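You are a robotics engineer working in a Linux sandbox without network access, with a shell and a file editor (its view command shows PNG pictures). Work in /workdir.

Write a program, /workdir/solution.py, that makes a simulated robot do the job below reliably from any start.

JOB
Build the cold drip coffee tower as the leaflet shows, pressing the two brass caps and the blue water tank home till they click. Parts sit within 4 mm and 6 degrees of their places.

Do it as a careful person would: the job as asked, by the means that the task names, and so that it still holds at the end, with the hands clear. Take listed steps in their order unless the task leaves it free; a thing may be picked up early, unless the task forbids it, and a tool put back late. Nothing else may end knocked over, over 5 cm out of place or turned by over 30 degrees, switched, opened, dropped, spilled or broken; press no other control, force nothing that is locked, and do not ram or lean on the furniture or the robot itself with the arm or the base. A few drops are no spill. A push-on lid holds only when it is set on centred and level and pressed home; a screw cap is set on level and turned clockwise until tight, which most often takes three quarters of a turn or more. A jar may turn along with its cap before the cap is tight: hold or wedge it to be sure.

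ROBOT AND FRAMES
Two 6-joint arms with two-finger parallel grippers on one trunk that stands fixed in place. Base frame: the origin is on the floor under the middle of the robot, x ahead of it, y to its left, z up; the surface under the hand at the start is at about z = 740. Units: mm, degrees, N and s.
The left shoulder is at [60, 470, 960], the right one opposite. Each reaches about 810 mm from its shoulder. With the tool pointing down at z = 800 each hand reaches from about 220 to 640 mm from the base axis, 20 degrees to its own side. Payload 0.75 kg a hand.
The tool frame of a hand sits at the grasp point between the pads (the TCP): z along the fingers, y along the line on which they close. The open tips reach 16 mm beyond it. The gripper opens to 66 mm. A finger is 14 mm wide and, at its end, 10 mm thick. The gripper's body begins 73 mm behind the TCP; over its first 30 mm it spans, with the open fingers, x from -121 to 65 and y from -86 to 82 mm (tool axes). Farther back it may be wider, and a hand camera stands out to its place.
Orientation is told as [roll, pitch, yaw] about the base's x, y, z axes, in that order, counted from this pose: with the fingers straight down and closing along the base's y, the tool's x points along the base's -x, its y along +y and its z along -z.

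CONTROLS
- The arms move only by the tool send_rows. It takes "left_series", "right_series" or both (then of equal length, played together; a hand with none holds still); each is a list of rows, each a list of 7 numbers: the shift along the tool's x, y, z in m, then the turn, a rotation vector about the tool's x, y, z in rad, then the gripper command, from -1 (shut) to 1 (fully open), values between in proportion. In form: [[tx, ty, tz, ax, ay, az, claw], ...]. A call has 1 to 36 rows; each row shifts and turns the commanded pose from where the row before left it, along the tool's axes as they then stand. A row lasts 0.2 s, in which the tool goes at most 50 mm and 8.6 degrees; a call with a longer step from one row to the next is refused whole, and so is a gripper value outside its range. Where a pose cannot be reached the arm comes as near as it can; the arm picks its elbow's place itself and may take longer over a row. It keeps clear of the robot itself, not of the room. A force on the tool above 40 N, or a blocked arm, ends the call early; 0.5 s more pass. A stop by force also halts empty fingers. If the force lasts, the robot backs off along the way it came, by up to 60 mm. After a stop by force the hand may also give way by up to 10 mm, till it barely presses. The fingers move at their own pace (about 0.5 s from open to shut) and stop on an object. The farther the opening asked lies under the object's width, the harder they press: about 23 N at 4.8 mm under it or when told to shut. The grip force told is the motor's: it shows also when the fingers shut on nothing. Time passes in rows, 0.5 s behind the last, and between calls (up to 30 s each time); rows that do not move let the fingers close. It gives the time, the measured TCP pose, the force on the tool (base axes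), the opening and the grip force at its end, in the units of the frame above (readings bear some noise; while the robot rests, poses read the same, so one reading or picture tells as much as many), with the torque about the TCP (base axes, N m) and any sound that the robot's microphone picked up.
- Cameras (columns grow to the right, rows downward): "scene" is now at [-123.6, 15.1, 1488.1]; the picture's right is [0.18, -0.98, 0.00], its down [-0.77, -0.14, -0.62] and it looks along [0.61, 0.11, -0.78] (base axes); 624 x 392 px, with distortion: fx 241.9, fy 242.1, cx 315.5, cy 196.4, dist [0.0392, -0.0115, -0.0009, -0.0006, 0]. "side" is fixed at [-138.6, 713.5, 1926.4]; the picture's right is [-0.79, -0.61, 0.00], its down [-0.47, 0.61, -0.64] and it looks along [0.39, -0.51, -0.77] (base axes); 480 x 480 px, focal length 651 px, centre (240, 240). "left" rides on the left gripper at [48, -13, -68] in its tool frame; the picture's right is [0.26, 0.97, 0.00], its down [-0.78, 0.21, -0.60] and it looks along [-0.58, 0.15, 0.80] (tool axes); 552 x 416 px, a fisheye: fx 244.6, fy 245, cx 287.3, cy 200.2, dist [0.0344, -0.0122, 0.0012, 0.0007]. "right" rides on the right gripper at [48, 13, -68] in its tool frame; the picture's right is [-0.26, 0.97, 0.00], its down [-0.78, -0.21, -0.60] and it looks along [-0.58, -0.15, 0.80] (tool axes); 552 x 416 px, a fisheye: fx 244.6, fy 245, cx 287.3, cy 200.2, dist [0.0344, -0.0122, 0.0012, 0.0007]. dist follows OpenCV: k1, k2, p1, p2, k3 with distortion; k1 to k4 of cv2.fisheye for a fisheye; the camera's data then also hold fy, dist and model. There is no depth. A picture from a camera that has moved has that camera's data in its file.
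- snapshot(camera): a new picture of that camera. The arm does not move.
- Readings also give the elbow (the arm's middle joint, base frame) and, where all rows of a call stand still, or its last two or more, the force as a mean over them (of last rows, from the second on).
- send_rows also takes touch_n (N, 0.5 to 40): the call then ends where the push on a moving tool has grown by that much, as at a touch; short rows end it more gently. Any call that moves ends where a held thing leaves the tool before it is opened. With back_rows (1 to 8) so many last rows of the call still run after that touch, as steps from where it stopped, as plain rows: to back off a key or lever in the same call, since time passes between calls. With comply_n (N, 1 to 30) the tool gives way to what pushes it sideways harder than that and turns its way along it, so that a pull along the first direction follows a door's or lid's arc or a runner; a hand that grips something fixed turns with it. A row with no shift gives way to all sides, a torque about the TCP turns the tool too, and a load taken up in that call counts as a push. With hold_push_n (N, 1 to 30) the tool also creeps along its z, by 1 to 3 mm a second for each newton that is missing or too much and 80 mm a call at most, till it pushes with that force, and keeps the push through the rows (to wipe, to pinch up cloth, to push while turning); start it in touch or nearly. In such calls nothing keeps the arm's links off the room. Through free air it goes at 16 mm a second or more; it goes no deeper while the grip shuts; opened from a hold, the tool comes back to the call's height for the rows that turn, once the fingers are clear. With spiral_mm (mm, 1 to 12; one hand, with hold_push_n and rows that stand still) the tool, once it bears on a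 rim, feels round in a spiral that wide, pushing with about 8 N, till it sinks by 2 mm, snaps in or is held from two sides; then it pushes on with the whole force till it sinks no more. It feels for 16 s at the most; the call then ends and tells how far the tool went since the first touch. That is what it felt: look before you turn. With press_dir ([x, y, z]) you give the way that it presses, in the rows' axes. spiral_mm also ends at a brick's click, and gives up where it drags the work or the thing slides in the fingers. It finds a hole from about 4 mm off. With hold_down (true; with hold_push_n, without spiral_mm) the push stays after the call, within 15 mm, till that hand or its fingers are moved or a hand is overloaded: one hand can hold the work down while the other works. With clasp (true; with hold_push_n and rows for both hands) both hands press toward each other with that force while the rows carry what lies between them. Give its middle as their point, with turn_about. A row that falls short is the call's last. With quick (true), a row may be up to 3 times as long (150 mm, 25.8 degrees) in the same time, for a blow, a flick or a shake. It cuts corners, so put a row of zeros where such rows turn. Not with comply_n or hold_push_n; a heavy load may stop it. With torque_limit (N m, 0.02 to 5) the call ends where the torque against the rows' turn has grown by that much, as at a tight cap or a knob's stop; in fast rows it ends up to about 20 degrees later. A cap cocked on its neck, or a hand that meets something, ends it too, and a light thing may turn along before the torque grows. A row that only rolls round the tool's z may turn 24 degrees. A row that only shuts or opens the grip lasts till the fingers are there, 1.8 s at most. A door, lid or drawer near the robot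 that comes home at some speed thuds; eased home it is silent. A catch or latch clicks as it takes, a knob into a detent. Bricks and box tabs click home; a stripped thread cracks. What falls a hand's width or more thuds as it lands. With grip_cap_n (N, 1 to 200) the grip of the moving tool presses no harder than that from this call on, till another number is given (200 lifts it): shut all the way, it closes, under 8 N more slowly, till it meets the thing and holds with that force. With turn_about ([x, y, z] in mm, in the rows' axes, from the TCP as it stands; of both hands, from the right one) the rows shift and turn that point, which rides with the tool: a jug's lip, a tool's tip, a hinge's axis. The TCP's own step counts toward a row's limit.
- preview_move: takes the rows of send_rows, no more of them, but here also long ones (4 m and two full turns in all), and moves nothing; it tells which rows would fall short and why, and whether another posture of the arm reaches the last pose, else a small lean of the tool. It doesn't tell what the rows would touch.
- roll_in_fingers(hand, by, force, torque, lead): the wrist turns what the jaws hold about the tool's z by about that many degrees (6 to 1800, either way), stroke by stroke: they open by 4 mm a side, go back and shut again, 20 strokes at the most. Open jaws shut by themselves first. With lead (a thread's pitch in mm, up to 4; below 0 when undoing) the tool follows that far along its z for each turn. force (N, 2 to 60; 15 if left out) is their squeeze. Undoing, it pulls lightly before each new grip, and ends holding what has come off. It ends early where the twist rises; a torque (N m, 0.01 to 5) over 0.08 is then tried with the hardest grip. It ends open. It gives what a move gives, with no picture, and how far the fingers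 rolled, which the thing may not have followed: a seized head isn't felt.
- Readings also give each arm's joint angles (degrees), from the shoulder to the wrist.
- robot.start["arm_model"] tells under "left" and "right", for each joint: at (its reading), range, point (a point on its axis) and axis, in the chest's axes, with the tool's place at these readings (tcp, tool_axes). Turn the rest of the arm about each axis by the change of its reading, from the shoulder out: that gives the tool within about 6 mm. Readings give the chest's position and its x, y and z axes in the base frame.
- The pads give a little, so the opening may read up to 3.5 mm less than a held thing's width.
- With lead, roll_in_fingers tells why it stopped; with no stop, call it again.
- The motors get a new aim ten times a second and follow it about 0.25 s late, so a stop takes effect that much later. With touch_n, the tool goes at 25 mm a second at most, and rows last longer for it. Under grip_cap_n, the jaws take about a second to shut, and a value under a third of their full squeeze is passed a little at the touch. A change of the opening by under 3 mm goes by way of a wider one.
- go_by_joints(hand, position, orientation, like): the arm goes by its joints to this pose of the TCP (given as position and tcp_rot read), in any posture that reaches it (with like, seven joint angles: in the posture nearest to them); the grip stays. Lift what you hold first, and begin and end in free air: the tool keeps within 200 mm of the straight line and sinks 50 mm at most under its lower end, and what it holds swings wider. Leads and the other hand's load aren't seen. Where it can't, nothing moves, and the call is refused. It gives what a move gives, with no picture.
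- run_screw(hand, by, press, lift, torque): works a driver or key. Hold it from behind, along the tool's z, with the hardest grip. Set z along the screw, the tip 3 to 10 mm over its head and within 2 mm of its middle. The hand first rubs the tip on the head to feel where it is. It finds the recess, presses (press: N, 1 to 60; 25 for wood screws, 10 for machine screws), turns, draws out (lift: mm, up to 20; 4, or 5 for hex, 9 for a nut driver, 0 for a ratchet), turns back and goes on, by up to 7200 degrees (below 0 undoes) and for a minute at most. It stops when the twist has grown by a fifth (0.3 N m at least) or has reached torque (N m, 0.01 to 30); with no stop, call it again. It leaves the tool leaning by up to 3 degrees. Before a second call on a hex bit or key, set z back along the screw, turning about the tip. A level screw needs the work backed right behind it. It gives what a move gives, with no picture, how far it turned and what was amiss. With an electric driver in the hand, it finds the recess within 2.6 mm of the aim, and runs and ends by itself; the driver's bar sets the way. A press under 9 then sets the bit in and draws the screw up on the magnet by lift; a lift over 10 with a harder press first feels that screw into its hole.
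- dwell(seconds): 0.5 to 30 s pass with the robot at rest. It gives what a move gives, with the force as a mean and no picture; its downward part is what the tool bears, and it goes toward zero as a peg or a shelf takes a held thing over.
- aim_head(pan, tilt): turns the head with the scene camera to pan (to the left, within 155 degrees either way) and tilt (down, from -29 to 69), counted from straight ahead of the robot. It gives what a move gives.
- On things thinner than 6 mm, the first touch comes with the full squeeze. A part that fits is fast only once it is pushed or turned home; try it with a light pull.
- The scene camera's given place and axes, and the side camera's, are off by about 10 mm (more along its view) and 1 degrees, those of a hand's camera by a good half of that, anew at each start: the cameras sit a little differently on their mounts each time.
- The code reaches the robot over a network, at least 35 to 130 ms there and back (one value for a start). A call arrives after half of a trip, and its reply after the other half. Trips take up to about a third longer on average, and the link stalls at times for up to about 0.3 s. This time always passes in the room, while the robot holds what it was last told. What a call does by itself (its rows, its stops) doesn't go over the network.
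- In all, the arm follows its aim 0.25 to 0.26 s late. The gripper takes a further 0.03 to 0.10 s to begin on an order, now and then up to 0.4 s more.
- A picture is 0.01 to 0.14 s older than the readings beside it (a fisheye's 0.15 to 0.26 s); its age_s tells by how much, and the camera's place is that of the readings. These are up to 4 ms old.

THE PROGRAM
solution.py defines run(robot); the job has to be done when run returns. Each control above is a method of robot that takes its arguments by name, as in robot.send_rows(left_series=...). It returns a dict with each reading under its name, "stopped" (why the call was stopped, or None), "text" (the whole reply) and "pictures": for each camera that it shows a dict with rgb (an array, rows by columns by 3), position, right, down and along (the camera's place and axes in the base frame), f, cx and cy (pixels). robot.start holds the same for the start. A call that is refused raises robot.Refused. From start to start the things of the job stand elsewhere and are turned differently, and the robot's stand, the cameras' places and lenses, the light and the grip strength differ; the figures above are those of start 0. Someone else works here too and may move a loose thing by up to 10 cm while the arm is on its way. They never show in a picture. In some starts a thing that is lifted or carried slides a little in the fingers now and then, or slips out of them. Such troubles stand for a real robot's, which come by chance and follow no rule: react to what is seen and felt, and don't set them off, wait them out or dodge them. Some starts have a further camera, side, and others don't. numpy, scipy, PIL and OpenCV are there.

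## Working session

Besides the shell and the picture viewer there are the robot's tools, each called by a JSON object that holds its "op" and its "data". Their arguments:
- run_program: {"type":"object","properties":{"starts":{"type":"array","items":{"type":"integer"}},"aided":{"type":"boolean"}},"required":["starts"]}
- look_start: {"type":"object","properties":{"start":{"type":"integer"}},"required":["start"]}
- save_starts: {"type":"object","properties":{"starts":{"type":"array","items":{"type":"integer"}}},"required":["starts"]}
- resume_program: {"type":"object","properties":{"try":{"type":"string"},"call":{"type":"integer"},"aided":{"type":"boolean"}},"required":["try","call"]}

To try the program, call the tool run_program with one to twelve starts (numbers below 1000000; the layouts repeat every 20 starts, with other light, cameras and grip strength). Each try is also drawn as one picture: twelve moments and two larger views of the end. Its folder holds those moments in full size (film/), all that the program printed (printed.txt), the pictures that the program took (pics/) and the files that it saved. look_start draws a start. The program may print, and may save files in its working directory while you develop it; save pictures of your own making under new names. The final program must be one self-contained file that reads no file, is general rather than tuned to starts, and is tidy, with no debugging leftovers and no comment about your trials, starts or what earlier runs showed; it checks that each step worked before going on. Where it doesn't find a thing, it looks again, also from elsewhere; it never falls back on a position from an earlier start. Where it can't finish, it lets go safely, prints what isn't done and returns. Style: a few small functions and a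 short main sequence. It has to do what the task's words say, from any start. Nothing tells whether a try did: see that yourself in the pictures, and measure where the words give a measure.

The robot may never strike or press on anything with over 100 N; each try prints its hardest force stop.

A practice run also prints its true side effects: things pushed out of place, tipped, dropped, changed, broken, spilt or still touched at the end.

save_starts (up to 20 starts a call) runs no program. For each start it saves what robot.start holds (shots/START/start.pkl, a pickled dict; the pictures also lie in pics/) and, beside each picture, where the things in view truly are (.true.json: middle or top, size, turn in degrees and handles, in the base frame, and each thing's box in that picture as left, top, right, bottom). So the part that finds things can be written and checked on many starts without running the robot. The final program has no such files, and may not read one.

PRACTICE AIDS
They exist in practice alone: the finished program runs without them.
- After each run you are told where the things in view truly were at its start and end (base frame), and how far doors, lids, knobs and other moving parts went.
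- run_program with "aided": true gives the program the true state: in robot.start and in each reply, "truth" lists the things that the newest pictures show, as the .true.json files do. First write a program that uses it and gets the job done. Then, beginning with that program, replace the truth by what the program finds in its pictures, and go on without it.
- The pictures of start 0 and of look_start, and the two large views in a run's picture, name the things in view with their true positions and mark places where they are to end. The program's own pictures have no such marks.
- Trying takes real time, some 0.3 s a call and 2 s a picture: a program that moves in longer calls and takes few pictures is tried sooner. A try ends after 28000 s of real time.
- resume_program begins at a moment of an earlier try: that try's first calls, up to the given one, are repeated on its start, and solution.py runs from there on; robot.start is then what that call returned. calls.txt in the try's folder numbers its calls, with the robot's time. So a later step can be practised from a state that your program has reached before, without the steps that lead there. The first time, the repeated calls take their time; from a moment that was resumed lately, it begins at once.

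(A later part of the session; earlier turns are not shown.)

```bash
cd /workdir; cat src/10_arm.py src/15_kinds.py
```

```text
# ---------------------------------------------------------------- arms

UPPER_ARM, UPPER_BEND, FOREARM, HAND = np.hypot(300, 60), np.arctan2(60, 300), 300.0, 199.75
LOWEST = np.array([-170, -98, 22, -170, 4, -170]) * DEG
HIGHEST = np.array([170, 68, 172, 170, 122, 170]) * DEG
OPEN = 66.0
BACKLASH = np.array([0.17, 0.12, 0.17, 0.0, 0.10, 0.18]) * DEG
FRICTION = np.array([0.17, 1.15, 0.35, 0.25, 0.3, 0.25]) * DEG
DROOP = np.array([0.0, 0.28, 0.13, 0.3, 0.3, 0.0]) * DEG  # of the motors, for each 100 mm of lever
RUN_UP = np.array([0.5, 0.6, 0.7, 1.0, 1.0, 1.0]) * DEG
STIFFNESS = np.array([60, 110, 150, 10, 37, 10])  # N m for a radian
WANDER = spread(1.5, 0.25)  # what the calibration leaves unexplained


class Arm:
    """One arm: its geometry, where it truly is, and moves that allow for its joints' friction and play."""

    def __init__(self, robot, name, belief):
        self.robot, self.name, self.belief = robot, name, belief
        side = 1 if name == "right" else -1
        self.signs = np.array([side, 1, 1, side, 1, side])
        self.shoulder = np.add(robot.start["chest position"], robot.start["arm_model"][name]["point"][1])
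        self.offset = np.zeros(6)       # true joint angles less their readings
        self.sag = np.zeros(6)          # how the links bend, for each 100 mm of lever
        self.ways = np.ones(6)          # which way each joint moved last
        self.trim = np.zeros((2, 6))    # learnt part of the command's lead, going down and going up
        self.offset_slot = belief.add(self.offset.__iadd__, np.full(6, 2.5 * DEG))
        self.sag_slot = belief.add(self.sag.__iadd__, np.array([0, 0.15, 0.15, 0.2, 0.2, 0]) * DEG)
        self.hand = Node(belief, self, deviations=WANDER)
        self.grip, self.read, self.heard = OPEN, np.zeros(6), ""
        self.take(robot.start)
        self.command = self.read.copy()
        view = robot.start["pictures"][name]
        camera = shift(*view["position"])
        camera[:3, :3] = Rotation.from_matrix(np.c_[view["right"], view["down"], view["along"]]).as_matrix()
        self.camera = Node(belief, self.hand, inverse(self.tool(self.read)) @ camera, spread(4, 0.7))

    def frames(self, q):
        """Poses of the shoulder, elbow, wrist and tool for joint angles (..., 6)."""
        q = np.moveaxis(np.asarray(q), -1, 0)
        shoulder = shift(*self.shoulder) @ turn(2, q[0]) @ turn(1, q[1])
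        elbow = shoulder @ shift(60, 0, 300) @ turn(1, q[2] - np.pi / 2)
        wrist = elbow @ shift(FOREARM, 0, 0) @ turn(0, q[3]) @ turn(1, q[4])
        return shoulder, elbow, wrist, wrist @ turn(0, q[5]) @ shift(HAND, 0, 0) @ turn(1, np.pi / 2)

    def tool(self, q):
        return self.frames(q)[3]

    def jacobian(self, q):
        """Tool motion, in the tool's own axes, for each joint."""
        step = inverse(self.tool(q)) @ self.tool(q + 1e-5 * np.eye(6))
        return np.c_[step[:, :3, 3], step[:, 2, 1], step[:, 0, 2], step[:, 1, 0]].T / 1e-5

    def solve(self, hand):
        """True joint angles for hand pose(s), elbow up and wrist bent down; NaN where out of reach."""
        tool = hand @ inverse(self.hand.local)
        to = tool[..., :3, 3] - HAND * tool[..., :3, 2] - self.shoulder
        span = norm(to, axis=-1)
        with np.errstate(invalid="ignore"):
            bend = np.arccos((span ** 2 - UPPER_ARM ** 2 - FOREARM ** 2) / (2 * UPPER_ARM * FOREARM))
        lean = np.arccos(to[..., 2] / span) - np.arctan2(FOREARM * np.sin(bend), UPPER_ARM + FOREARM * np.cos(bend))
        waist = np.arctan2(to[..., 1], to[..., 0])
        w = turn(1, np.pi / 2 - lean - bend) @ turn(2, -waist) @ tool @ turn(1, -np.pi / 2)
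        roll, spin = np.arctan2(w[..., 1, 0], -w[..., 2, 0]), np.arctan2(w[..., 0, 1], w[..., 0, 2])
        pitch = np.arccos(np.clip(w[..., 0, 0], -1, 1))
        q = np.stack([waist, lean - UPPER_BEND, bend + UPPER_BEND, roll, pitch, spin], -1)
        return np.where(((q - self.offset > LOWEST) & (q - self.offset < HIGHEST)).all(-1, keepdims=True), q, np.nan)

    def levers(self, q):
        """The lever of the hand's weight about each joint, in units of 100 mm."""
        heights = (self.tool(q + 1e-5 * np.eye(7, 6)) @ [0, 0, -110, 1])[:, 2]
        return (heights[:6] - heights[6]) / 1e-3

    def bend(self, q):
        """True joint angles less their readings, play aside."""
        return self.offset - self.sag * self.levers(q)

    @property
    def q(self):
        return self.read + self.bend(self.read) - self.ways * BACKLASH

    def pose(self):
        return self.tool(self.q)

    def body(self):
        """The shapes of the hand and the forearm, with their poses."""
        return [(fingers(self.opening) + PALM, self.hand.pose()), (TUBE, self.frames(self.q)[1] @ turn(1, np.pi / 2))]

    def slopes(self):
        slopes = np.zeros((6, len(self.belief.cov)))
        slopes[:, self.offset_slot] = adjoint(self.pose()) @ self.jacobian(self.q)
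        slopes[:, self.sag_slot] = -slopes[:, self.offset_slot] * self.levers(self.read)
        return slopes

    def take(self, reply):
        """Takes in the readings of a reply."""
        name = self.name
        q = np.radians(reply[name + "_joint angles"])[[0, 1, 3, 4, 5, 6]] * self.signs
        told = shift(*reply[name + "_position"])
        told[:3, :3] = Rotation.from_euler("xyz", reply[name + "_tcp_rot"], degrees=True).as_matrix()
        weight = np.array([1 / 200] * 3 + [1] * 3)
        jacobian, miss = self.jacobian(q) * weight[:, None], untwist(inverse(self.tool(q)) @ told @ TOOL_DOWN) * weight
        q = q + np.linalg.solve(jacobian.T @ jacobian + np.eye(6), jacobian.T @ miss)
        moved = norm(q - self.read) / DEG
        keep = np.exp(-(moved / 60) ** 2 - min(moved, 3) / 150)
        self.hand.local = twist(keep * untwist(self.hand.local))
        self.belief.fade(self.hand.slot, keep, np.diag(np.sqrt(1 - keep ** 2) * WANDER))
        self.read, self.opening, self.force = q, reply[name + "_opening"], np.array(reply[name + "_force"])

    def reading(self, q, ways):
        """What the joints read when they have come to these true angles, moving those ways."""
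        return q - self.bend(q - self.offset) + ways * BACKLASH

    def aim(self, q, ways):
        """The command that brings the joints to these true angles, moving those ways."""
        read = self.reading(q, ways)
        return read + DROOP * self.levers(read) + ways * FRICTION + (1 - ways) / 2 * self.trim[0] + (1 + ways) / 2 * self.trim[1]

    def anchor(self):
        """Gives the motors a known aim close to where they stand."""
        self.command = np.clip(self.read + DROOP * self.levers(self.read), LOWEST, HIGHEST)
        pose, like = self.tool(self.command), np.degrees(self.command * self.signs)
        self.take(self.robot.go_by_joints(
            hand=self.name, position=pose[:3, 3].tolist(), like=np.insert(like, 2, 0).tolist(),
            orientation=Rotation.from_matrix((pose @ TOOL_DOWN)[:3, :3]).as_euler("xyz", degrees=True).tolist()))

    def send(self, commands, **options):
        """Plays commanded joint angles as rows; tells whether all of them ran."""
        rows, self.heard = [], ""
        for command in commands:
            poses = self.tool(np.linspace(self.command, command, 11))
            steps = np.array([untwist(step) for step in inverse(poses[:-1]) @ poses[1:]])
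            count = int(max(norm(steps[:, :3], axis=1).max() / 4.2, norm(steps[:, 3:], axis=1).max() / (0.75 * DEG))) + 1
            poses = self.tool(np.linspace(self.command, command, count + 1))
            rows += [[*(untwist(inverse(a) @ b) * [1e-3, 1e-3, 1e-3, 1, 1, 1]), 2 * self.grip / OPEN - 1]
                     for a, b in zip(poses, poses[1:])]
            self.command = command
        for first in range(0, len(rows), 36):
            reply = self.robot.send_rows(**{self.name + "_series": rows[first:first + 36]}, **options)
            self.heard += reply["text"]
            self.take(reply)
            if reply["stopped"] or "out of reach" in reply["text"]:
                self.anchor()
                return False
        return True

    def follow(self, path):
        """Moves through true joint angles, one a row, leading each joint by its friction."""
        here, commands = self.q, []
        for q in path:
            moving = np.abs(q - here) > 0.04 * DEG
            ways = np.where(moving, np.sign(q - here), self.ways)
            if (ways != self.ways)[1:3].any():
                commands.append(self.aim(here, 0.9 * ways + 0.1 * self.ways))
            here, self.ways = np.where(moving, q, here), ways
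            commands.append(self.aim(here, ways))
        return self.send(commands)

    def line(self, goal, step):
        """Joint angles along the straight line from the hand to a pose."""
        start = self.hand.pose()
        whole = untwist(inverse(start) @ goal)
        count = int(max(norm(whole[:3]), 100 * norm(whole[3:])) / step) + 1
        path = self.solve(np.array([start @ twist(whole * (k + 1) / count) for k in range(count)]))
        if np.isnan(path).any():
            raise Trouble("the way is out of reach")
        return path

    def poise(self, pose, onward, path=()):
        """Comes to a pose with every joint already moving the way that it must go on."""
        q, further = self.solve(pose), self.solve(onward)
        if np.isnan(q + further).any():
            raise Trouble("the place is out of reach")
        ways = np.where(np.abs(further - q) > 0.15 * DEG, np.sign(further - q), self.ways)
        back = q - ways * RUN_UP
        if self.follow([*path, back, back, (back + q) / 2, q, q]):
            miss = np.clip(self.reading(q, ways) - self.read, -DEG / 2, DEG / 2)
            self.trim[(ways > 0).astype(int), np.arange(6)] += 0.5 * miss

    def set_grip(self, opening, **options):
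        self.grip = np.clip(opening, 0, OPEN)
        self.send([self.command], **options)

    def lean_on(self, force, rows=4):
        """Commands that raise the push at the hand, by a force in the base frame, without moving it aside."""
        torques = self.jacobian(self.q)[:3].T @ self.pose()[:3, :3].T @ force / 1000
        return list(np.linspace(self.command, self.command + torques / STIFFNESS, rows + 1)[1:])
# ---------------------------------------------------------------- the things on the table

def fingers(opening):
    """Both fingers, in the tool's axes."""
    shape = Shape()
    for side in (1, -1):
        tip, waist, knuckle, root = (
            [(x, side * (opening / 2 + y), z) for x, y in ((far, inner), (near, inner), (near, outer), (far, outer))]
            for far, near, inner, outer, z in ((-3, 7, 0, 1.6, 16), (-14, 13.4, 3.15, 15.9, -16),
                                               (-20, 24, 4.5, 23, -33), (-33, 24, 6, 30, -72)))
        edges = ((tip[0], tip[1]), *list(zip(tip, waist))[:3])
        shape += Shape((Hull(tip + waist), Hull(waist + knuckle + root)), edges)
    return shape


PALM = (block((-25, 25), (-86, 86), (-107, -73)) + block((25, 66), (-35, 35), (-102, -66))
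        + block((-125, -25), (-30, 30), (-140, -95)) + lathe((38, -235), (38, -107)))
TUBE = lathe((38, 0), (38, 330))


def hand_skin():
    """Points on the hand, and by how much of the opening each moves along y."""
    finger = [[(x, y, z) for x in xs for y in ys] for xs, ys, z in (
        ((-6, 8), (0, 8), 16), ((-14, 14), (2, 16), -16), ((-20, 24), (4, 23), -33), ((-33, 24), (6, 30), -72))]
    finger = np.vstack([Hull(low + high).skin(step) for low, high, step in zip(finger, finger[1:], (6, 9, 11))])
    body = np.vstack([hull.skin(14) for hull in PALM.hulls])
    return np.vstack([finger, finger * [1, -1, 1], body]), np.repeat([0.5, -0.5, 0], [len(finger), len(finger), len(body)])


HAND_SKIN, HAND_SPREAD = hand_skin()
FOREARM_SKIN = apply(turn(1, np.pi / 2), TUBE.hulls[0].skin(30))


@dataclass(eq=False)
class Kind:
    """A kind of thing, and how it is handled."""
    name: str
    shape: Shape
    width: float = 0        # between the fingers
    pinch: float = 0        # height of the grip
    depth: float = 8        # how far the fingertips pass that height
    entry: float = 0        # how deep it goes into its place
    tilts: tuple = (0, 70)  # of the hand from the thing's axis, in degrees
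    round: bool = True
    clear: bool = False


def shelf(hole):
    return slab(180, 56, 0, 9) + rings((6, 9), x=72) + rings((6, 9), x=-72) + rings((hole, 9))


PIN = ((5, 20), (5, 36), (3.5, 38))
BASE = Kind("base", slab(200, 110, 0, 5) + slab(196, 106, 5, 20) + lathe(*PIN, x=72) + lathe(*PIN, x=-72)
            + rings((34, 25), (30, 25)), round=False)
BEAKER = Kind("beaker", lathe((28, 0), (28, 70)), 56, 52, 10, 6, clear=True)
DARK_POST = Kind("dark post", lathe((10.5, 0), (10.5, 92), (5, 92), (5, 117), (3.5, 119)), 21, 70, 12, 18, (0, 85))
PALE_POST = Kind("pale post", lathe((10.5, 0), (10.5, 80), (5, 80), (5, 89), (4, 89), (4, 100)), 21, 60, 12, 18, (0, 85))
DARK_SHELF = Kind("dark shelf", shelf(18), 56, 4.5, 9, 27, round=False)
PALE_SHELF = Kind("pale shelf", shelf(10), 56, 4.5, 9, 20, round=False)
FUNNEL = Kind("funnel", lathe((17, 0), (17, 15), (26, 15), (26, 60)), 52, 45, 10, 15, clear=True)
FILTER = Kind("filter", lathe((21.5, 0), (21.5, 3), (3, 3), (3, 14), (6, 14), (6, 28)), 12, 24, 4, 40, (0, 25))
DISH = Kind("dish", lathe((22, 0), (22, 7), (27.5, 7), (27.5, 17)), 55, 13, 6, 7)
CAP = Kind("cap", lathe((11, 0), (11, 14), (6, 20)), 22, 11, 5, 11)
NOZZLE = Kind("nozzle", lathe((2.5, 0), (2.5, 8), (9, 8), (9, 18), (18, 18), (18, 34)) + rings((11, 34)), 36, 28, 6, 18)
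TANK = Kind("tank", lathe((9, 0), (9, 16), (29, 16), (29, 72)), 58, 50, 10, 16, clear=True)
LID = Kind("lid", lathe((25, 0), (25, 6), (29, 6), (29, 12), (9, 12), (9, 26)), 18, 22, 5, 6)
LEAFLET = Kind("leaflet", prism([(x, y, 0) for x, y in ((-214, 0), (214, 0), (214, 190), (-214, 190))],
                                [(x, y, 260) for x, y in ((-214, 143), (214, 143), (214, 150), (-214, 150))]), round=False)

PARTS = [BASE, DARK_SHELF, PALE_SHELF, DARK_POST, DARK_POST, PALE_POST, PALE_POST, DISH, LID, NOZZLE, FILTER, CAP, CAP, FUNNEL, TANK, BEAKER]
```

```bash
cd /workdir; cat src/20_picture.py src/30_plan.py
```

```text
# ---------------------------------------------------------------- pictures

class Picture:
    """A hand camera's fisheye picture, with its edges."""

    def __init__(self, data):
        self.focal, self.centre = np.array([data["f"], data["fy"]]), np.array([data["cx"], data["cy"]])
        self.lens = np.r_[data["dist"][::-1], 1]
        self.rgb = cv2.GaussianBlur(data["rgb"].astype(np.float32), (0, 0), 0.7)
        tones = self.rgb @ np.float32([[0.33, 0.8, -0.4], [0.34, 0, 0.8], [0.33, -0.8, -0.4]])
        self.light = cv2.GaussianBlur(tones[..., 0], (0, 0), 2) + 25
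        self.across, self.down = (cv2.Sobel(tones, -1, *order) / 8 for order in ((1, 0), (0, 1)))
        doubled = ((self.across + 1j * self.down) ** 2).sum(2)
        self.grain = (doubled / (np.abs(doubled) + (0.02 * self.light) ** 2)).astype(np.complex64)
        self.blurred = {0: self.grain}

    def project(self, points):
        """Pixels for points in the camera's axes."""
        off_axis = np.hypot(points[..., 0], points[..., 1]) + 1e-9
        angle = np.minimum(np.arctan2(off_axis, points[..., 2]), 1.3)
        return points[..., :2] * (angle * np.polyval(self.lens, angle ** 2) / off_axis)[..., None] * self.focal + self.centre

    def shows(self, pixels):
        corner = np.array(self.light.shape[::-1])
        return (norm(pixels - self.centre, axis=-1) < 265) & ((pixels > 4) & (pixels < corner - 5)).all(-1)

    def lines(self, points, ways):
        """Pixels for points on lines, and the lines' normals there."""
        pixels = self.project(points)
        along = self.project(points + 0.1 * ways) - pixels
        return pixels, along[..., ::-1] * [-1, 1] / (norm(along, axis=-1, keepdims=True) + 1e-12)

    def support(self, pixels, normals, blur=0):
        """From -1 to 1: whether an edge with such a normal passes each pixel."""
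        if blur not in self.blurred:
            self.blurred[blur] = cv2.GaussianBlur(self.grain.real, (0, 0), blur) + 1j * cv2.GaussianBlur(self.grain.imag, (0, 0), blur)
        return (pick(self.blurred[blur], pixels) * (normals[..., 0] - 1j * normals[..., 1]) ** 2).real

    def nearest_edges(self, pixels, normals, reach):
        """How far along each normal the best edge lies, and how clear it is (0 to 1)."""
        offsets = np.arange(-reach - 1, reach + 1.1, 0.5)
        normal, rays = normals[:, None], pixels[:, None] + offsets[:, None] * normals[:, None]
        steep = norm(sum(sample(self.across, rays + k * normal[..., ::-1] * [1, -1]) * normal[..., :1]
                         + sample(self.down, rays + k * normal[..., ::-1] * [1, -1]) * normal[..., 1:]
                         for k in (-1, 0, 1)), axis=-1) / 3 / pick(self.light, pixels)[:, None]
        before, at, after = steep[:, :-2], steep[:, 1:-1], steep[:, 2:]
        peaks = at * ((at > before) & (at >= after))
        best = np.arange(len(pixels)), np.argmax(peaks / (peaks + 0.05) * np.exp(-0.8 * (offsets[1:-1] / reach) ** 2), 1)
        between = (before - after)[best] / np.minimum((before - 2 * at + after)[best], -1e-9)
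        return offsets[best[1] + 1] + np.clip(between, -1, 1) / 4, peaks[best] ** 2 / (peaks[best] ** 2 + 0.015 ** 2)


def pick(image, pixels):
    height, width = image.shape[:2]
    return image[np.clip(pixels[..., 1] + 0.5, 0, height - 1).astype(int), np.clip(pixels[..., 0] + 0.5, 0, width - 1).astype(int)]


def sample(image, pixels):
    return cv2.remap(image, np.float32(pixels), None, cv2.INTER_LINEAR, borderMode=cv2.BORDER_REPLICATE)


def hidden(points, eye, shape, grow):
    """Which points the shape hides from eye, all in its own axes."""
    covered, rays = np.zeros(len(points), bool), points - eye
    rays = rays / norm(rays, axis=1, keepdims=True)
    for hull in shape.hulls:
        to = hull.middle - eye
        near = (to @ to - np.maximum(rays @ to, 0) ** 2 < (hull.radius + 3) ** 2) & ~covered
        if near.any():
            covered[near] = hull.hides(points[near], eye, grow)
    return covered


def visible_outline(picture, shape, pose, screens, spacing=3):
    """The shape's outline, less what it and the screens hide. Poses are told from the camera."""
    eye = inverse(pose)[:3, 3]
    scale = np.mean([norm(hull.middle - eye) for hull in shape.hulls]) / picture.focal[0]
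    points, ways = shape.outline(eye, spacing * scale)
    keep = picture.shows(picture.project(apply(pose, points))) & ~hidden(points, eye, shape, -0.2)
    for screen, place in screens:
        back = inverse(place)
        keep[keep] = ~hidden(apply(back @ pose, points[keep]), back[:3, 3], screen, 1.0)
    return points[keep], ways[keep]


def pixel_slopes(picture, pose, points):
    """How the points' pixels move with a twist of the pose: (points, 2, 6)."""
    steps = spread(0.01, 0.01)
    moved = apply(np.array([pose @ twist(step) for step in np.diag(steps)]), points)
    return np.moveaxis(picture.project(moved) - picture.project(apply(pose, points)), 0, -1) / steps


@dataclass
class Fit:
    """A shape's pose as fitted in a picture, how much of its outline bears it out, and what that tells."""
    pose: np.ndarray
    support: float = 0.0
    count: int = 0
    information: np.ndarray = None
    pull: np.ndarray = None


def roughly_align(picture, shape, pose, cov, screens, reach):
    """Tries many poses within cov, up to some pixels away, and returns the one best borne out by edges."""
    while True:
        points, ways = visible_outline(picture, shape, pose, screens)
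        if len(points) < 8:
            return pose
        some = RANDOM.permutation(len(points))[:160]
        points, ways = points[some], ways[some]
        pixels, normals = picture.lines(apply(pose, points), ways @ pose[:3, :3].T)
        slopes = pixel_slopes(picture, pose, points)
        leash = np.einsum("nik,nil->kl", slopes, slopes) / len(points) / reach ** 2
        near = cov @ inverse(np.eye(6) + leash @ cov)
        sizes, axes = np.linalg.eigh((near + near.T) / 2)
        root = axes * np.sqrt(np.maximum(sizes, 0))
        swings = np.sqrt(np.maximum(np.linalg.eigvalsh(root.T @ leash @ root), 0)) * reach
        if swings.max() < 0.6:
            return pose
        blur = int(np.clip(round(swings.max() / 4), 0, 4))
        draws = RANDOM.normal(size=(int(min(np.prod(1 + 2.5 * swings / (1 + blur)) * 8, 5000)), 6)) * 1.3
        draws[0] = 0
        moves = np.float32(draws @ root.T @ slopes.reshape(-1, 6).T).reshape(len(draws), -1, 2)
        scores = picture.support(np.float32(pixels) + moves, np.float32(normals), blur).mean(1)
        best = np.argmax(scores * np.exp(-0.01 * (draws ** 2).sum(1)))
        pose, reach = pose @ twist(root @ draws[best]), min(reach, swings.max()) / 2.5


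def outline_bias(pose, points):
    """Covariance of the error that blur and an inexact shape leave in a fitted pose, however many points are used."""
    middle = points.mean(0)
    ray, size = middle - inverse(pose)[:3, 3], norm(points - middle, axis=1).mean()
    blur = 0.1 + 0.001 * norm(ray)
    root = np.c_[adjoint(shift(*middle)) * spread(blur, 3 * blur / size / DEG), np.r_[ray * 2 * blur / size, 0, 0, 0]]
    return root @ root.T


def track(picture, shape, expected, cov, screens, guess=None, reach=12):
    """Fits a shape's outline to the picture's edges, near a pose that is expected with covariance cov."""
    pose = roughly_align(picture, shape, expected if guess is None else guess, cov, screens, reach)
    for band in (3, 2.5, 2, 1.5):
        points, ways = visible_outline(picture, shape, pose, screens)
        if len(points) < 12:
            return Fit(pose)
        pixels, normals = picture.lines(apply(pose, points), ways @ pose[:3, :3].T)
        offsets, clarity = picture.nearest_edges(pixels, normals, band)
        slopes = np.einsum("nik,ni->nk", pixel_slopes(picture, pose, points), normals)
        step = untwist(inverse(expected) @ pose)
        offsets = offsets + slopes @ step
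        variance = 0.4 ** 2 + (0.25 * picture.focal[0] / norm(apply(pose, points), axis=1)) ** 2
        for _ in range(4):
            weights = clarity / (1 + ((offsets - slopes @ step) / (0.4 * band)) ** 2)
            trust = weights / variance / (1 + weights.sum() / 30)
            information, pull = slopes.T @ (trust[:, None] * slopes), slopes.T @ (trust * offsets)
            step = cov @ np.linalg.solve(np.eye(6) + information @ cov, pull)
        pose = expected @ twist(step)
    pixels, normals = picture.lines(apply(pose, points), ways @ pose[:3, :3].T)
    discount = inverse(np.eye(6) + information @ outline_bias(pose, points))
    return Fit(pose, picture.support(pixels, normals).mean(), len(points), discount @ information, discount @ pull)


# ---------------------------------------------------------------- planning

def gaps(points, obstacles):
    """How far each set of points (sets, points, 3) stays from the table, the robot's platform and the obstacles."""
    gap = np.minimum(points[..., 2] - TABLE, np.maximum(points[..., 0] - 172, points[..., 2] - 840))
    gap = np.minimum(gap, np.maximum(np.hypot(points[..., 0] - 60, np.abs(points[..., 1]) - 470) - 90, points[..., 2] - 1020))
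    gap = np.minimum(gap, 890 - points[..., 0]).min(1)
    low, high = points.min(1) - 40, points.max(1) + 40
    for shape, pose in obstacles:
        corners = apply(pose, np.vstack([hull.corners for hull in shape.hulls]))
        near = np.flatnonzero(((low < corners.max(0)) & (high > corners.min(0))).all(1) & (gap > -5))
        sets, which = np.nonzero(((points[near] > corners.min(0) - 40) & (points[near] < corners.max(0) + 40)).all(-1))
        own = apply(inverse(pose), points[near[sets], which])
        for hull in shape.hulls:
            np.minimum.at(gap, near[sets], hull.heights(own).max(1))
    return np.minimum(gap, 40)


def hand_points(opening):
    return HAND_SKIN + np.outer(HAND_SPREAD * opening, [0, 1, 0])


def room_for(kind):
    """The opening that passes round a thing."""
    return min(kind.width + (8 if kind is FILTER else 22), OPEN)


def strain(q):
    """How awkward joint angles are: outstretched, near a limit or the wrist's singular point, or twisted."""
    near = np.maximum(np.maximum((LOWEST - q) / DEG + [20, 20, 28, 20, 20, 20], (q - HIGHEST) / DEG + [20, 12, 15, 20, 15, 20]), 0)
    cost = ((near / [6, 5, 13, 6, 8, 6]) ** 2).sum(-1) + (q[..., 3] / (90 * DEG)) ** 2 + (q[..., 5] / (150 * DEG)) ** 2
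    return np.where(((q > LOWEST + 5 * DEG) & (q < HIGHEST - 5 * DEG)).all(-1), cost, np.inf)


def grips(kind):
    """The ways to hold a kind, as hand poses in its own axes, and a cost for each."""
    tilts = np.arange(-kind.tilts[1], kind.tilts[1] + 1, 5 if kind.round else 10)
    leans = [0] if kind.round else [-24, -16, -8, 0, 8, 16, 24]
    tilts, leans = np.array(list(product(tilts, leans))).T
    depths = kind.depth + kind.width / 2 * np.abs(np.sin(leans * DEG))
    poses = shift(0, 0, kind.pinch) @ turn(0, leans * DEG) @ turn(1, -tilts * DEG) @ TOOL_DOWN @ shift(-2, 0, depths - 16)
    return poses, ((tilts - 15) / 40) ** 2 + (leans / 10) ** 2


def spins(kind):
    return turn(2, np.arange(0, 360, 15 if kind.round else 180) * DEG)


def backed_off(kind, hand):
    """The hand drawn back along its fingers, till they are clear of the thing that they were round."""
    top = max(hull.corners[:, 2].max() for hull in kind.shape.hulls)
    return hand @ shift(0, 0, -min(top - kind.pinch, 20) - kind.depth - 0.3 * kind.width - 14)


def lifted(kind, hand):
    return shift(0, 0, kind.entry + 16) @ hand


def visit_costs(arm, kind, hands, obstacles):
    """What it costs to take or leave a thing with the hand at each pose: infinite where it can't be done."""
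    stations = np.stack([hands, backed_off(kind, hands), lifted(kind, hands)], -3)
    q = arm.solve(stations)
    costs = strain(q).mean(-1) + (np.ptp(q[..., 3], axis=-1) / (20 * DEG)) ** 2
    costs = np.where(np.isnan(costs), np.inf, costs)
    able = np.isfinite(costs)
    if able.any():
        points = np.float32(apply(stations[able].reshape(-1, 4, 4), hand_points(room_for(kind))))
        tips = HAND_SKIN[:, 2] > -10
        gap = np.minimum(gaps(points[:, tips], obstacles) + 5, gaps(points[:, ~tips], obstacles)).reshape(-1, 3).min(1)
        costs[able] += np.where(gap > 5, (np.maximum(20 - gap, 0) / 8) ** 2, np.inf)
    return costs


@dataclass
class Carry:
    """A way to take a thing somewhere: the arm, its hand's pose in the thing's axes, and the thing's goal."""
    cost: float
    arm: Arm = None
    grip: np.ndarray = None
    goal: np.ndarray = None


def carry_costs(arm, kind, pose, obstacles):
    """The least cost of each grip at a pose of the thing, and the turn about its axis that gives it."""
    hands = pose @ spins(kind) @ grips(kind)[0][:, None]
    costs = visit_costs(arm, kind, hands, obstacles)
    if lean_of(pose) > 20 * DEG:
        costs += (hands[..., 2, 1] / 0.1) ** 2
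    return costs.min(1), spins(kind)[costs.argmin(1)]


def plan_carry(arms, kind, start, goal, obstacles):
    """The cheapest way for one of the arms to carry a thing from start to goal."""
    best, (poses, costs) = Carry(np.inf), grips(kind)
    for arm in arms:
        taking, spin = carry_costs(arm, kind, start, obstacles)
        if np.isfinite(taking).any():
            total = costs + taking + carry_costs(arm, kind, goal, obstacles)[0]
            if total.min() < best.cost:
                best = Carry(total.min(), arm, (spin @ poses)[total.argmin()], goal)
    return best


def plan_relay(arms, kind, start, goal, obstacles):
    """The first of two carries that take a thing to its goal by way of a free spot on the table."""
    spots = np.array(list(product(range(290, 600, 15), range(-300, 301, 15), [TABLE + 15])), float)
    ring = [(r * np.cos(a), r * np.sin(a), 0) for r in (15, 35, 55) for a in np.arange(12) * np.pi / 6]
    free = np.array([gaps((spots[:, None] + ring) + [0, 0, 100], [(shape, shift(0, 0, 100) @ pose) for shape, pose in obstacles])])[0]
    far = np.max([norm(spots[:, :2] - arm.shoulder[:2], axis=1) for arm in arms], 0)
    merit, best = np.where(free > 0, np.minimum(free, 25) * 3 - far, -np.inf), Carry(np.inf)
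    for _ in range(5):
        spot = spots[merit.argmax()]
        if not np.isfinite(merit.max()):
            break
        merit[norm(spots - spot, axis=1) < 70] = -np.inf
        pose = shift(spot[0], spot[1], TABLE)
        first = plan_carry(arms, kind, start, pose, obstacles)
        first.cost += plan_carry(arms, kind, pose, goal, obstacles).cost if first.arm else 0
        best = min(best, first, key=lambda carry: carry.cost)
    return best


def plan_view(arm, points, obstacles, screens, other_eye=None):
    """A pose of the hand from which its camera sees the points well, and from another side than other_eye."""
    middle = points.mean(0)
    turns, dips, spans = np.array(list(product(np.arange(-180, 180, 12) * DEG, np.radians([8, 20, 35, 50, 65]), (160, 210, 270)))).T
    hands = (shift(*middle) @ turn(2, turns) @ turn(1, dips) @ shift(-spans, 0, 0) @ turn(1, -68 * DEG) @ TOOL_DOWN
             @ shift(*-arm.camera.local[:3, 3]))
    costs = strain(arm.solve(hands)) + spans / 60 + (dips / (30 * DEG)) ** 2
    if other_eye is not None:
        costs += 6 * np.cos(turns - np.arctan2(*(middle - other_eye)[1::-1])) ** 2
    able = np.flatnonzero(np.isfinite(costs))
    gap = gaps(body_points(arm, arm.solve(hands[able]), np.zeros((0, 3))), obstacles)
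    costs[able] += np.where(gap > 22, (40 - gap) / 5, np.inf)
    for k in np.flatnonzero(np.isfinite(costs)):
        eye = (hands[k] @ arm.camera.local)[:3, 3]
        costs[k] += 12 * np.any([hidden(apply(inverse(pose), points), apply(inverse(pose), eye), shape, 0)
                                 for shape, pose in screens], 0).mean()
    if not np.isfinite(costs.min()):
        raise Trouble("there is no place to look from")
    return hands[costs.argmin()]


def body_points(arm, path, load):
    """Points on the hand, its load and the forearm, for each set of joint angles."""
    _, elbow, _, tool = arm.frames(path)
    return np.float32(np.concatenate([apply(tool, np.vstack([hand_points(arm.grip), load])), apply(elbow, FOREARM_SKIN)], 1))


def paced(arm, stops, step):
    """Joint angles through the stops, so that the hand goes about a step at a time, and gently at the ends."""
    fine = np.vstack([np.linspace(a, b, 20) for a, b in zip(stops, stops[1:])])
    lengths = np.maximum(norm(np.diff(arm.tool(fine)[:, :3, 3], axis=0), axis=1), 280 * np.abs(np.diff(fine, axis=0)).max(1))
    along = np.r_[0, np.cumsum(lengths)]
    share = np.linspace(0, 1, int(1.3 * along[-1] / step) + 3)[1:]
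    share -= 0.45 * np.sin(2 * np.pi * share) / (2 * np.pi)
    return np.array([np.interp(share * along[-1], along, angles) for angles in fine.T]).T


def plan_route(arm, goal, load, obstacles):
    """Joint angles that bring the hand and its load to a pose, well clear of everything."""
    ends = np.array([arm.hand.pose(), goal])
    first, last = arm.q, arm.solve(goal)
    if np.isnan(last).any():
        raise Trouble("the place is out of reach")
    least = min(gaps(body_points(arm, np.array([first, last]), load), obstacles).min() - 3, 10)
    best = (np.inf, None)
    for attempt in range(200):
        inward = (arm.shoulder - ends[:, :3, 3]) * [1, 1, 0]
        moves = (RANDOM.uniform(0, 1, (2, 1)) * UP + RANDOM.uniform(-0.1, 0.7, (2, 1)) * inward / norm(inward, axis=1, keepdims=True)
                 + RANDOM.normal(0, 0.1, (2, 3))) * min(30 * attempt, 250)
        stops = np.array([first, *arm.solve(shift(*moves.T) @ ends), last]) if attempt else np.array([first, last])
        stops = stops[~np.isnan(stops).any(1)]
        path = paced(arm, stops, 20)
        gap = gaps(body_points(arm, path, load), obstacles)
        crowding = np.sum((np.maximum(35 - gap, 0) / 10) ** 2)
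        if gap.min() > least and len(path) / 3 + crowding < best[0]:
            best = (len(path) / 3 + crowding, stops)
        if best[1] is not None and (attempt > 25 or gap.min() > 35):
            return paced(arm, best[1], 32)
    raise Trouble("there is no clear way")
```

```bash
cd /workdir; cat src/40_bench.py src/50_job.py dev/aid.py dev/s_aid.py build.py
```

```text
# ---------------------------------------------------------------- the robot and what it knows

class Thing(Node):
    def __init__(self, belief, kind, pose):
        super().__init__(belief, None, pose)
        self.kind, self.placed = kind, False


class Bench:
    def __init__(self, robot):
        self.robot, self.belief, self.things = robot, Belief(), []
        self.arms = [Arm(robot, name, self.belief) for name in ("left", "right")]
        for arm in self.arms:
            self.measure(arm, Picture(robot.start["pictures"][arm.name]), arm.hand, fingers(arm.opening), [], 20)
            arm.anchor()

    def other(self, arm):
        return self.arms[arm is self.arms[0]]

    def obstacles(self, *without):
        return [(thing.kind.shape, thing.pose()) for thing in self.things if thing not in without]

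    def measure(self, arm, picture, node, shape, screens, reach):
        """Looks for a shape where it is expected, and corrects the belief if it is there."""
        pose = node.pose()
        slopes = adjoint(inverse(pose)) @ (node.slopes() - arm.camera.slopes())
        fit = track(picture, shape, inverse(arm.camera.pose()) @ pose, slopes @ self.belief.cov @ slopes.T, screens, reach=reach)
        if fit.support > 0.35 and fit.count > 20:
            self.belief.fuse(slopes, fit.information, fit.pull)
        return fit

    def screens(self, arm, *without):
        """What may hide a thing from the arm's camera."""
        return self.other(arm).body() + self.obstacles(*without, *(thing for thing in self.things if thing.kind.clear))

    def look(self, arm, reach=15):
        """Takes a picture and measures all things near the camera. Returns the fit of each."""
        picture, fits = Picture(self.robot.snapshot(camera=arm.name)["pictures"][arm.name]), {}
        for thing in self.things:
            back = inverse(arm.camera.pose())
            to = (back @ thing.pose())[:3, 3]
            if norm(to) < 450 and to[2] > 0 and thing.kind is not LEAFLET:
                screens = [(shape, back @ pose) for shape, pose in [(fingers(arm.opening), arm.hand.pose())] + self.screens(arm, thing)]
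                fits[thing] = self.measure(arm, picture, thing, thing.kind.shape, screens, reach)
        return fits

    def travel(self, arm, pose, onward=None):
        held = [thing for thing in self.things if thing.parent is arm.hand]
        load = np.vstack([np.zeros((0, 3))] + [apply(t.local, hull.skin(10)) for t in held for hull in t.kind.shape.hulls])
        path = plan_route(arm, pose, load, self.obstacles(*held) + self.other(arm).body())
        if onward is None:
            arm.follow(path)
        else:
            arm.poise(pose, onward, path[:-1])

    def park(self, arm):
        home = shift(*arm.shoulder) @ shift(260, 0, 90) @ TOOL_DOWN
        if norm((home - arm.hand.pose())[:3, 3]) > 40:
            self.travel(arm, home)

    def watch(self, arm, thing, pose, busy=()):
        """Brings the arm's camera to where it would see the thing at a pose, clear of the busy shapes."""
        points = apply(pose, np.vstack([hull.skin(15) for hull in thing.kind.shape.hulls]))
        arm.grip, other = OPEN, self.other(arm)
        self.travel(arm, plan_view(arm, points, self.obstacles() + other.body() + list(busy), self.screens(arm, thing),
                                   other.camera.pose()[:3, 3] if busy else None))
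# ---------------------------------------------------------------- taking and leaving things

def miss_of(arm, pose):
    """How far the hand is from a pose: mm across the fingers, mm along them, degrees."""
    miss = untwist(inverse(arm.hand.pose()) @ pose)
    return norm(miss[:2]), abs(miss[2]), norm(miss[3:]) / DEG


def take(bench, thing, carry):
    arm, kind = carry.arm, thing.kind
    arm.grip = room_for(kind)
    grasp = thing.pose() @ carry.grip
    bench.travel(arm, backed_off(kind, grasp), grasp)
    for _ in range(4):
        thing.loosen(spread((1.5, 1.5, 0.2), (0.1, 0.1, 0 if kind.round else 0.5)))
        bench.look(arm)
        grasp = thing.pose() @ carry.grip
        across, _, degrees = miss_of(arm, backed_off(kind, grasp))
        if across < 1.0 and degrees < 1.5:
            break
        arm.poise(backed_off(kind, grasp), grasp)
    arm.follow(arm.line(grasp, 6))
    bench.look(arm)
    arm.set_grip(0)
    thing.put(arm.hand, arm.hand.pose() @ inverse(carry.grip))
    thing.loosen(spread((1.5, 0.7, 1.5), (1.5, 4, 1.5)), arm.hand.pose() @ shift(2, 0, 16 - kind.depth))
    arm.follow(arm.line(lifted(kind, arm.hand.pose()), 6))
    bench.look(arm)


def leave(bench, thing, site, obstacles):
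    """Sets the held thing down at a site: a function that gives the pose as now believed."""
    arm, kind = next(arm for arm in bench.arms if thing.parent is arm.hand), thing.kind
    watcher = bench.other(arm)
    costs = visit_costs(arm, kind, site() @ spins(kind) @ inverse(thing.local), obstacles)
    if not np.isfinite(costs.min()):
        raise Trouble("the hand has no room there")
    spin = spins(kind)[costs.argmin()]

    def hand(height):
        return shift(0, 0, height) @ site() @ spin @ inverse(thing.local)

    bench.travel(arm, hand(kind.entry + 16), hand(0))
    bench.watch(watcher, thing, site(), [(PALM, hand(0)), (PALM, backed_off(kind, hand(0)))])
    for _ in range(5):
        thing.loosen(spread((0.5, 0.2, 0.5), (0.2, 0.7, 0.2)), arm.hand.pose() @ shift(2, 0, 16 - kind.depth))
        bench.look(arm)
        bench.look(watcher)
        off = inverse(site() @ spin) @ thing.pose()
        if norm(off[:2, 3]) < 1.2 and lean_of(off) < 1.2 * DEG and (kind.round or abs(yaw_of(off)) < 0.5 * DEG):
            break
        arm.poise(hand(kind.entry + 16), hand(0))
    arm.follow(arm.line(hand(kind.entry + 3), 4))
    bench.look(watcher)
    arm.follow(arm.line(hand(-1), 4))
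    thing.loosen(spread(1, 1), arm.hand.pose() @ shift(2, 0, 16 - kind.depth))
    bench.look(watcher)
    if kind in (CAP, TANK) and site()[2, 3] > TABLE + 50:
        before = arm.command
        for _ in range(4):
            arm.send(arm.lean_on(-6 * UP))
            thing.loosen(spread(1, 1), arm.hand.pose() @ shift(2, 0, 16 - kind.depth))
            bench.look(watcher)
        arm.send([before])
    arm.set_grip(room_for(kind))
    thing.put(None, thing.pose())
    thing.loosen(spread((1, 1, 2), (1.5, 1.5, 0 if kind.round else 0.5)))
    arm.follow(arm.line(backed_off(kind, arm.hand.pose()), 6))
    bench.look(watcher)
    bench.look(arm)


def fit_part(bench, kind, site):
    loose = [thing for thing in bench.things if thing.kind is kind and not thing.placed]

    def around(thing):
        return bench.obstacles(thing, *[other for other in bench.things if kind is FILTER and other.kind is FUNNEL])

    while True:
        carry, thing = min(((plan_carry(bench.arms, kind, thing.pose(), site(), around(thing)), thing) for thing in loose),
                           key=lambda pair: pair[0].cost)
        direct = carry.cost < 12
        if not direct:
            carry = plan_relay(bench.arms, kind, thing.pose(), site(), around(thing))
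        if not carry.arm:
            raise Trouble("no arm can carry it")
        bench.park(bench.other(carry.arm))
        take(bench, thing, carry)
        leave(bench, thing, site if direct else lambda: carry.goal, around(thing))
        if direct:
            thing.placed = True
            return thing
        loose = [thing]


def on(support, rise, along=0):
    """The level site that lies so far up and along a support."""
    return lambda: shift(*apply(support.pose(), [along, 0, rise]))


def across(posts, rise):
    """The level site that spans two posts."""
    def site():
        one, other = (apply(post.pose(), [0, 0, rise]) for post in posts)
        return shift(*(one + other) / 2) @ turn(2, np.arctan2(*(other - one)[1::-1]))
    return site


def build(bench):
    base = next(thing for thing in bench.things if thing.kind is BASE)
    fit_part(bench, BEAKER, on(base, 20))
    dark_posts = [fit_part(bench, DARK_POST, on(base, 20, along)) for along in (72, -72)]
    dark_shelf = fit_part(bench, DARK_SHELF, across(dark_posts, 92))
    funnel = fit_part(bench, FUNNEL, on(dark_shelf, -6))
    fit_part(bench, FILTER, on(funnel, 22))
    fit_part(bench, DISH, on(funnel, 53))
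    pale_posts = [fit_part(bench, PALE_POST, on(post, 101)) for post in dark_posts]
    pale_shelf = fit_part(bench, PALE_SHELF, across(pale_posts, 80))
    for post in pale_posts:
        fit_part(bench, CAP, on(post, 89))
    nozzle = fit_part(bench, NOZZLE, on(pale_shelf, -9))
    tank = fit_part(bench, TANK, on(nozzle, 18))
    fit_part(bench, LID, on(tank, 66))
"dev harness: logs looks and moves, bootstraps from truth"
import sys,pickle,time,re,traceback; sys.path[:0]=['/workdir/dev','/workdir']
import main
from main import *
np.set_printoptions(precision=1,suppress=True,linewidth=220)
KINDS={k.name:k for k in PARTS}
def kname(n):
    w=n.split()
    if w[1]=='tower' and w[0] in('dark','pale'): return w[0]+' '+w[2]
    return 'filter' if 'filter' in n else w[-1]
def top(k): return max(h.corners[:,2].max() for h in k.shape.hulls)
class Rec:
    def __init__(s,robot): s.robot=robot; s.start=s.last=robot.start; s.Refused=robot.Refused; s.n=0; s.looks=[]; s.moves=[]; s.t0=time.time(); s.truth=robot.start.get('truth',[]); s.focus=None
    def __getattr__(s,n):
        f=getattr(s.robot,n)
        def g(**kw):
            r=f(**kw); s.n+=1; s.last=r
            if n=='snapshot': s.pic=r['pictures'][kw['camera']]; s.truth=r.get('truth',[])
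            if r.get('stopped'): print('  STOPPED',s.n,n,r['stopped'][:150])
            for l in r['text'].split('\n'):
                if not re.match(r'(t:|left_|right_|chest|head pan|taken|(left|right) joints allow)',l): print('  TEXT',s.n,l[:200])
            return r
        return g
    def save(s):
        print('calls',s.n,'looks',len(s.looks),'wall',round(time.time()-s.t0),'cpu',round(time.process_time())); pickle.dump(dict(looks=s.looks,moves=s.moves),open('log.pkl','wb'))
def true_of(rec,th):
    c=apply(th.pose(),[0,0,top(th.kind)/2]); T=[t for t in rec.truth if KINDS.get(kname(t['name'])) is th.kind]
    return min(T,key=lambda t:norm(t['centre']-c)) if T else None
def true_pose(t):
    k=KINDS[kname(t['name'])]
    return shift(*t['centre'][:2],t['foot_top_z'][0])@turn(2,t['yaw']*DEG)
def adopt(b,rec):
    for t in rec.truth:
        k=KINDS.get(kname(t['name']))
        if k is None or any(o.kind is k and norm(apply(o.pose(),[0,0,top(k)/2])-t['centre'])<35 for o in b.things): continue
        if sum(o.kind is k for o in b.things)>=(2 if 'post' in k.name or k is CAP else 1): continue
        th=Thing(b.belief,k,true_pose(t)); th.loosen(spread((.4,.4,.1),(0,0,0 if k.round else .3))); b.things.append(th)
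    b.things.sort(key=lambda t:(t.kind.round,t.kind.clear))
_look=Bench.look
def look(b,arm,*a,**k):
    rec=b.robot; before=arm.camera.pose(); fits=_look(b,arm,*a,**k); d=untwist(inverse(before)@arm.camera.pose())
    fr=sys._getframe(1); th=fr.f_locals.get('thing'); s=f'L{len(rec.looks)} c{rec.n} {fr.f_code.co_name} {arm.name[0]} jump {norm(d[:3]):.1f}/{norm(d[3:])/DEG:.1f}'
    if th is not None and th in fits:
        s+=f' | {th.kind.name} {fits[th].support:.2f}/{fits[th].count}'; t=true_of(rec,th)
        if t: s+=f" est-true {apply(th.pose(),[0,0,top(th.kind)/2])-t['centre']} lean {lean_of(th.pose())/DEG:.1f}/{t['tilt']} foot {t['foot_top_z'][0]-740:.0f}"
        if 'site' in fr.f_locals: o=inverse(fr.f_locals['site']())@th.pose(); s+=f' off {o[:3,3]}'+('' if th.kind.round else f' yaw {wrap(yaw_of(o),np.pi)/DEG:.2f}')
        elif 'carry' in fr.f_locals: u=untwist(inverse(arm.hand.pose())@th.pose()@fr.f_locals['carry'].grip); s+=f' rel {u[:3]} {u[3:]/DEG}'
        s+=f' op {arm.opening} F {arm.force}'
    else: s+=' '+' '.join(f'{t.kind.name[0]}{t.kind.name[-3:]}:{f.support:.2f}' for t,f in fits.items() if f.count>20)
    print(s)
    rec.looks.append(dict(h=arm.name,n=rec.n,data=rec.pic,cam=arm.camera.pose(),hand=arm.hand.pose(),opening=arm.opening,truth=rec.truth,fn=fr.f_code.co_name,q=arm.q,
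        focus=b.things.index(th) if th in b.things else None,things=[(t.kind.name,t.pose(),fits[t].support if t in fits else None,t.parent is arm.hand,t.placed) for t in b.things]))
    return fits
Bench.look=look
_send=Arm.send
def send(a,commands,**o):
    r0=a.read.copy(); ok=_send(a,commands,**o)
    a.robot.moves.append(dict(h=a.name,n=a.robot.n,fn=sys._getframe(1).f_code.co_name,fn2=sys._getframe(2).f_code.co_name,r0=r0,read=a.read.copy(),cmd=a.command.copy(),ways=a.ways.copy(),trim=a.trim.copy(),force=a.force,hand=a.hand.pose(),opening=a.opening,levers=a.levers(a.read)))
    return ok
Arm.send=send
_fit=main.fit_part
def fit_part(b,kind,*a):
    print('==',kind.name,b.robot.n); return _fit(b,kind,*a)
main.fit_part=fit_part
def boot(robot):
    rec=Rec(robot); b=Bench(rec); adopt(b,rec)
    for arm in b.arms:
        s=1 if arm.name=='left' else -1
        for x,y,z,tilt,az in((330,130,980,-15,-25),(470,80,960,10,-20),(500,330,980,-15,0),(330,400,980,-15,-30)):
            b.travel(arm,shift(x,s*y,z)@turn(2,s*az*DEG)@turn(1,-tilt*DEG)@TOOL_DOWN); b.look(arm,25); adopt(b,rec)
        b.park(arm); print(arm.name,arm.offset/DEG)
    print(len(b.things),'things')
    sh=[t for t in b.things if t.kind is PALE_SHELF][0].pose(); sh=sh if sh[0,1]>0 else sh@turn(2,np.pi)
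    b.things.append(Thing(b.belief,LEAFLET,sh@shift(40,85,-14)))
    return rec,b
import sys; sys.path[:0]=['/workdir/dev','/workdir']
from aid import *
def run(robot):
    rec,b=boot(robot)
    try: build(b)
    except Exception: traceback.print_exc(file=sys.stdout)
    rec.save()
import glob
open('/workdir/main.py','w').write('\n\n'.join(open(f).read() for f in sorted(glob.glob('/workdir/src/*.py'))))
```

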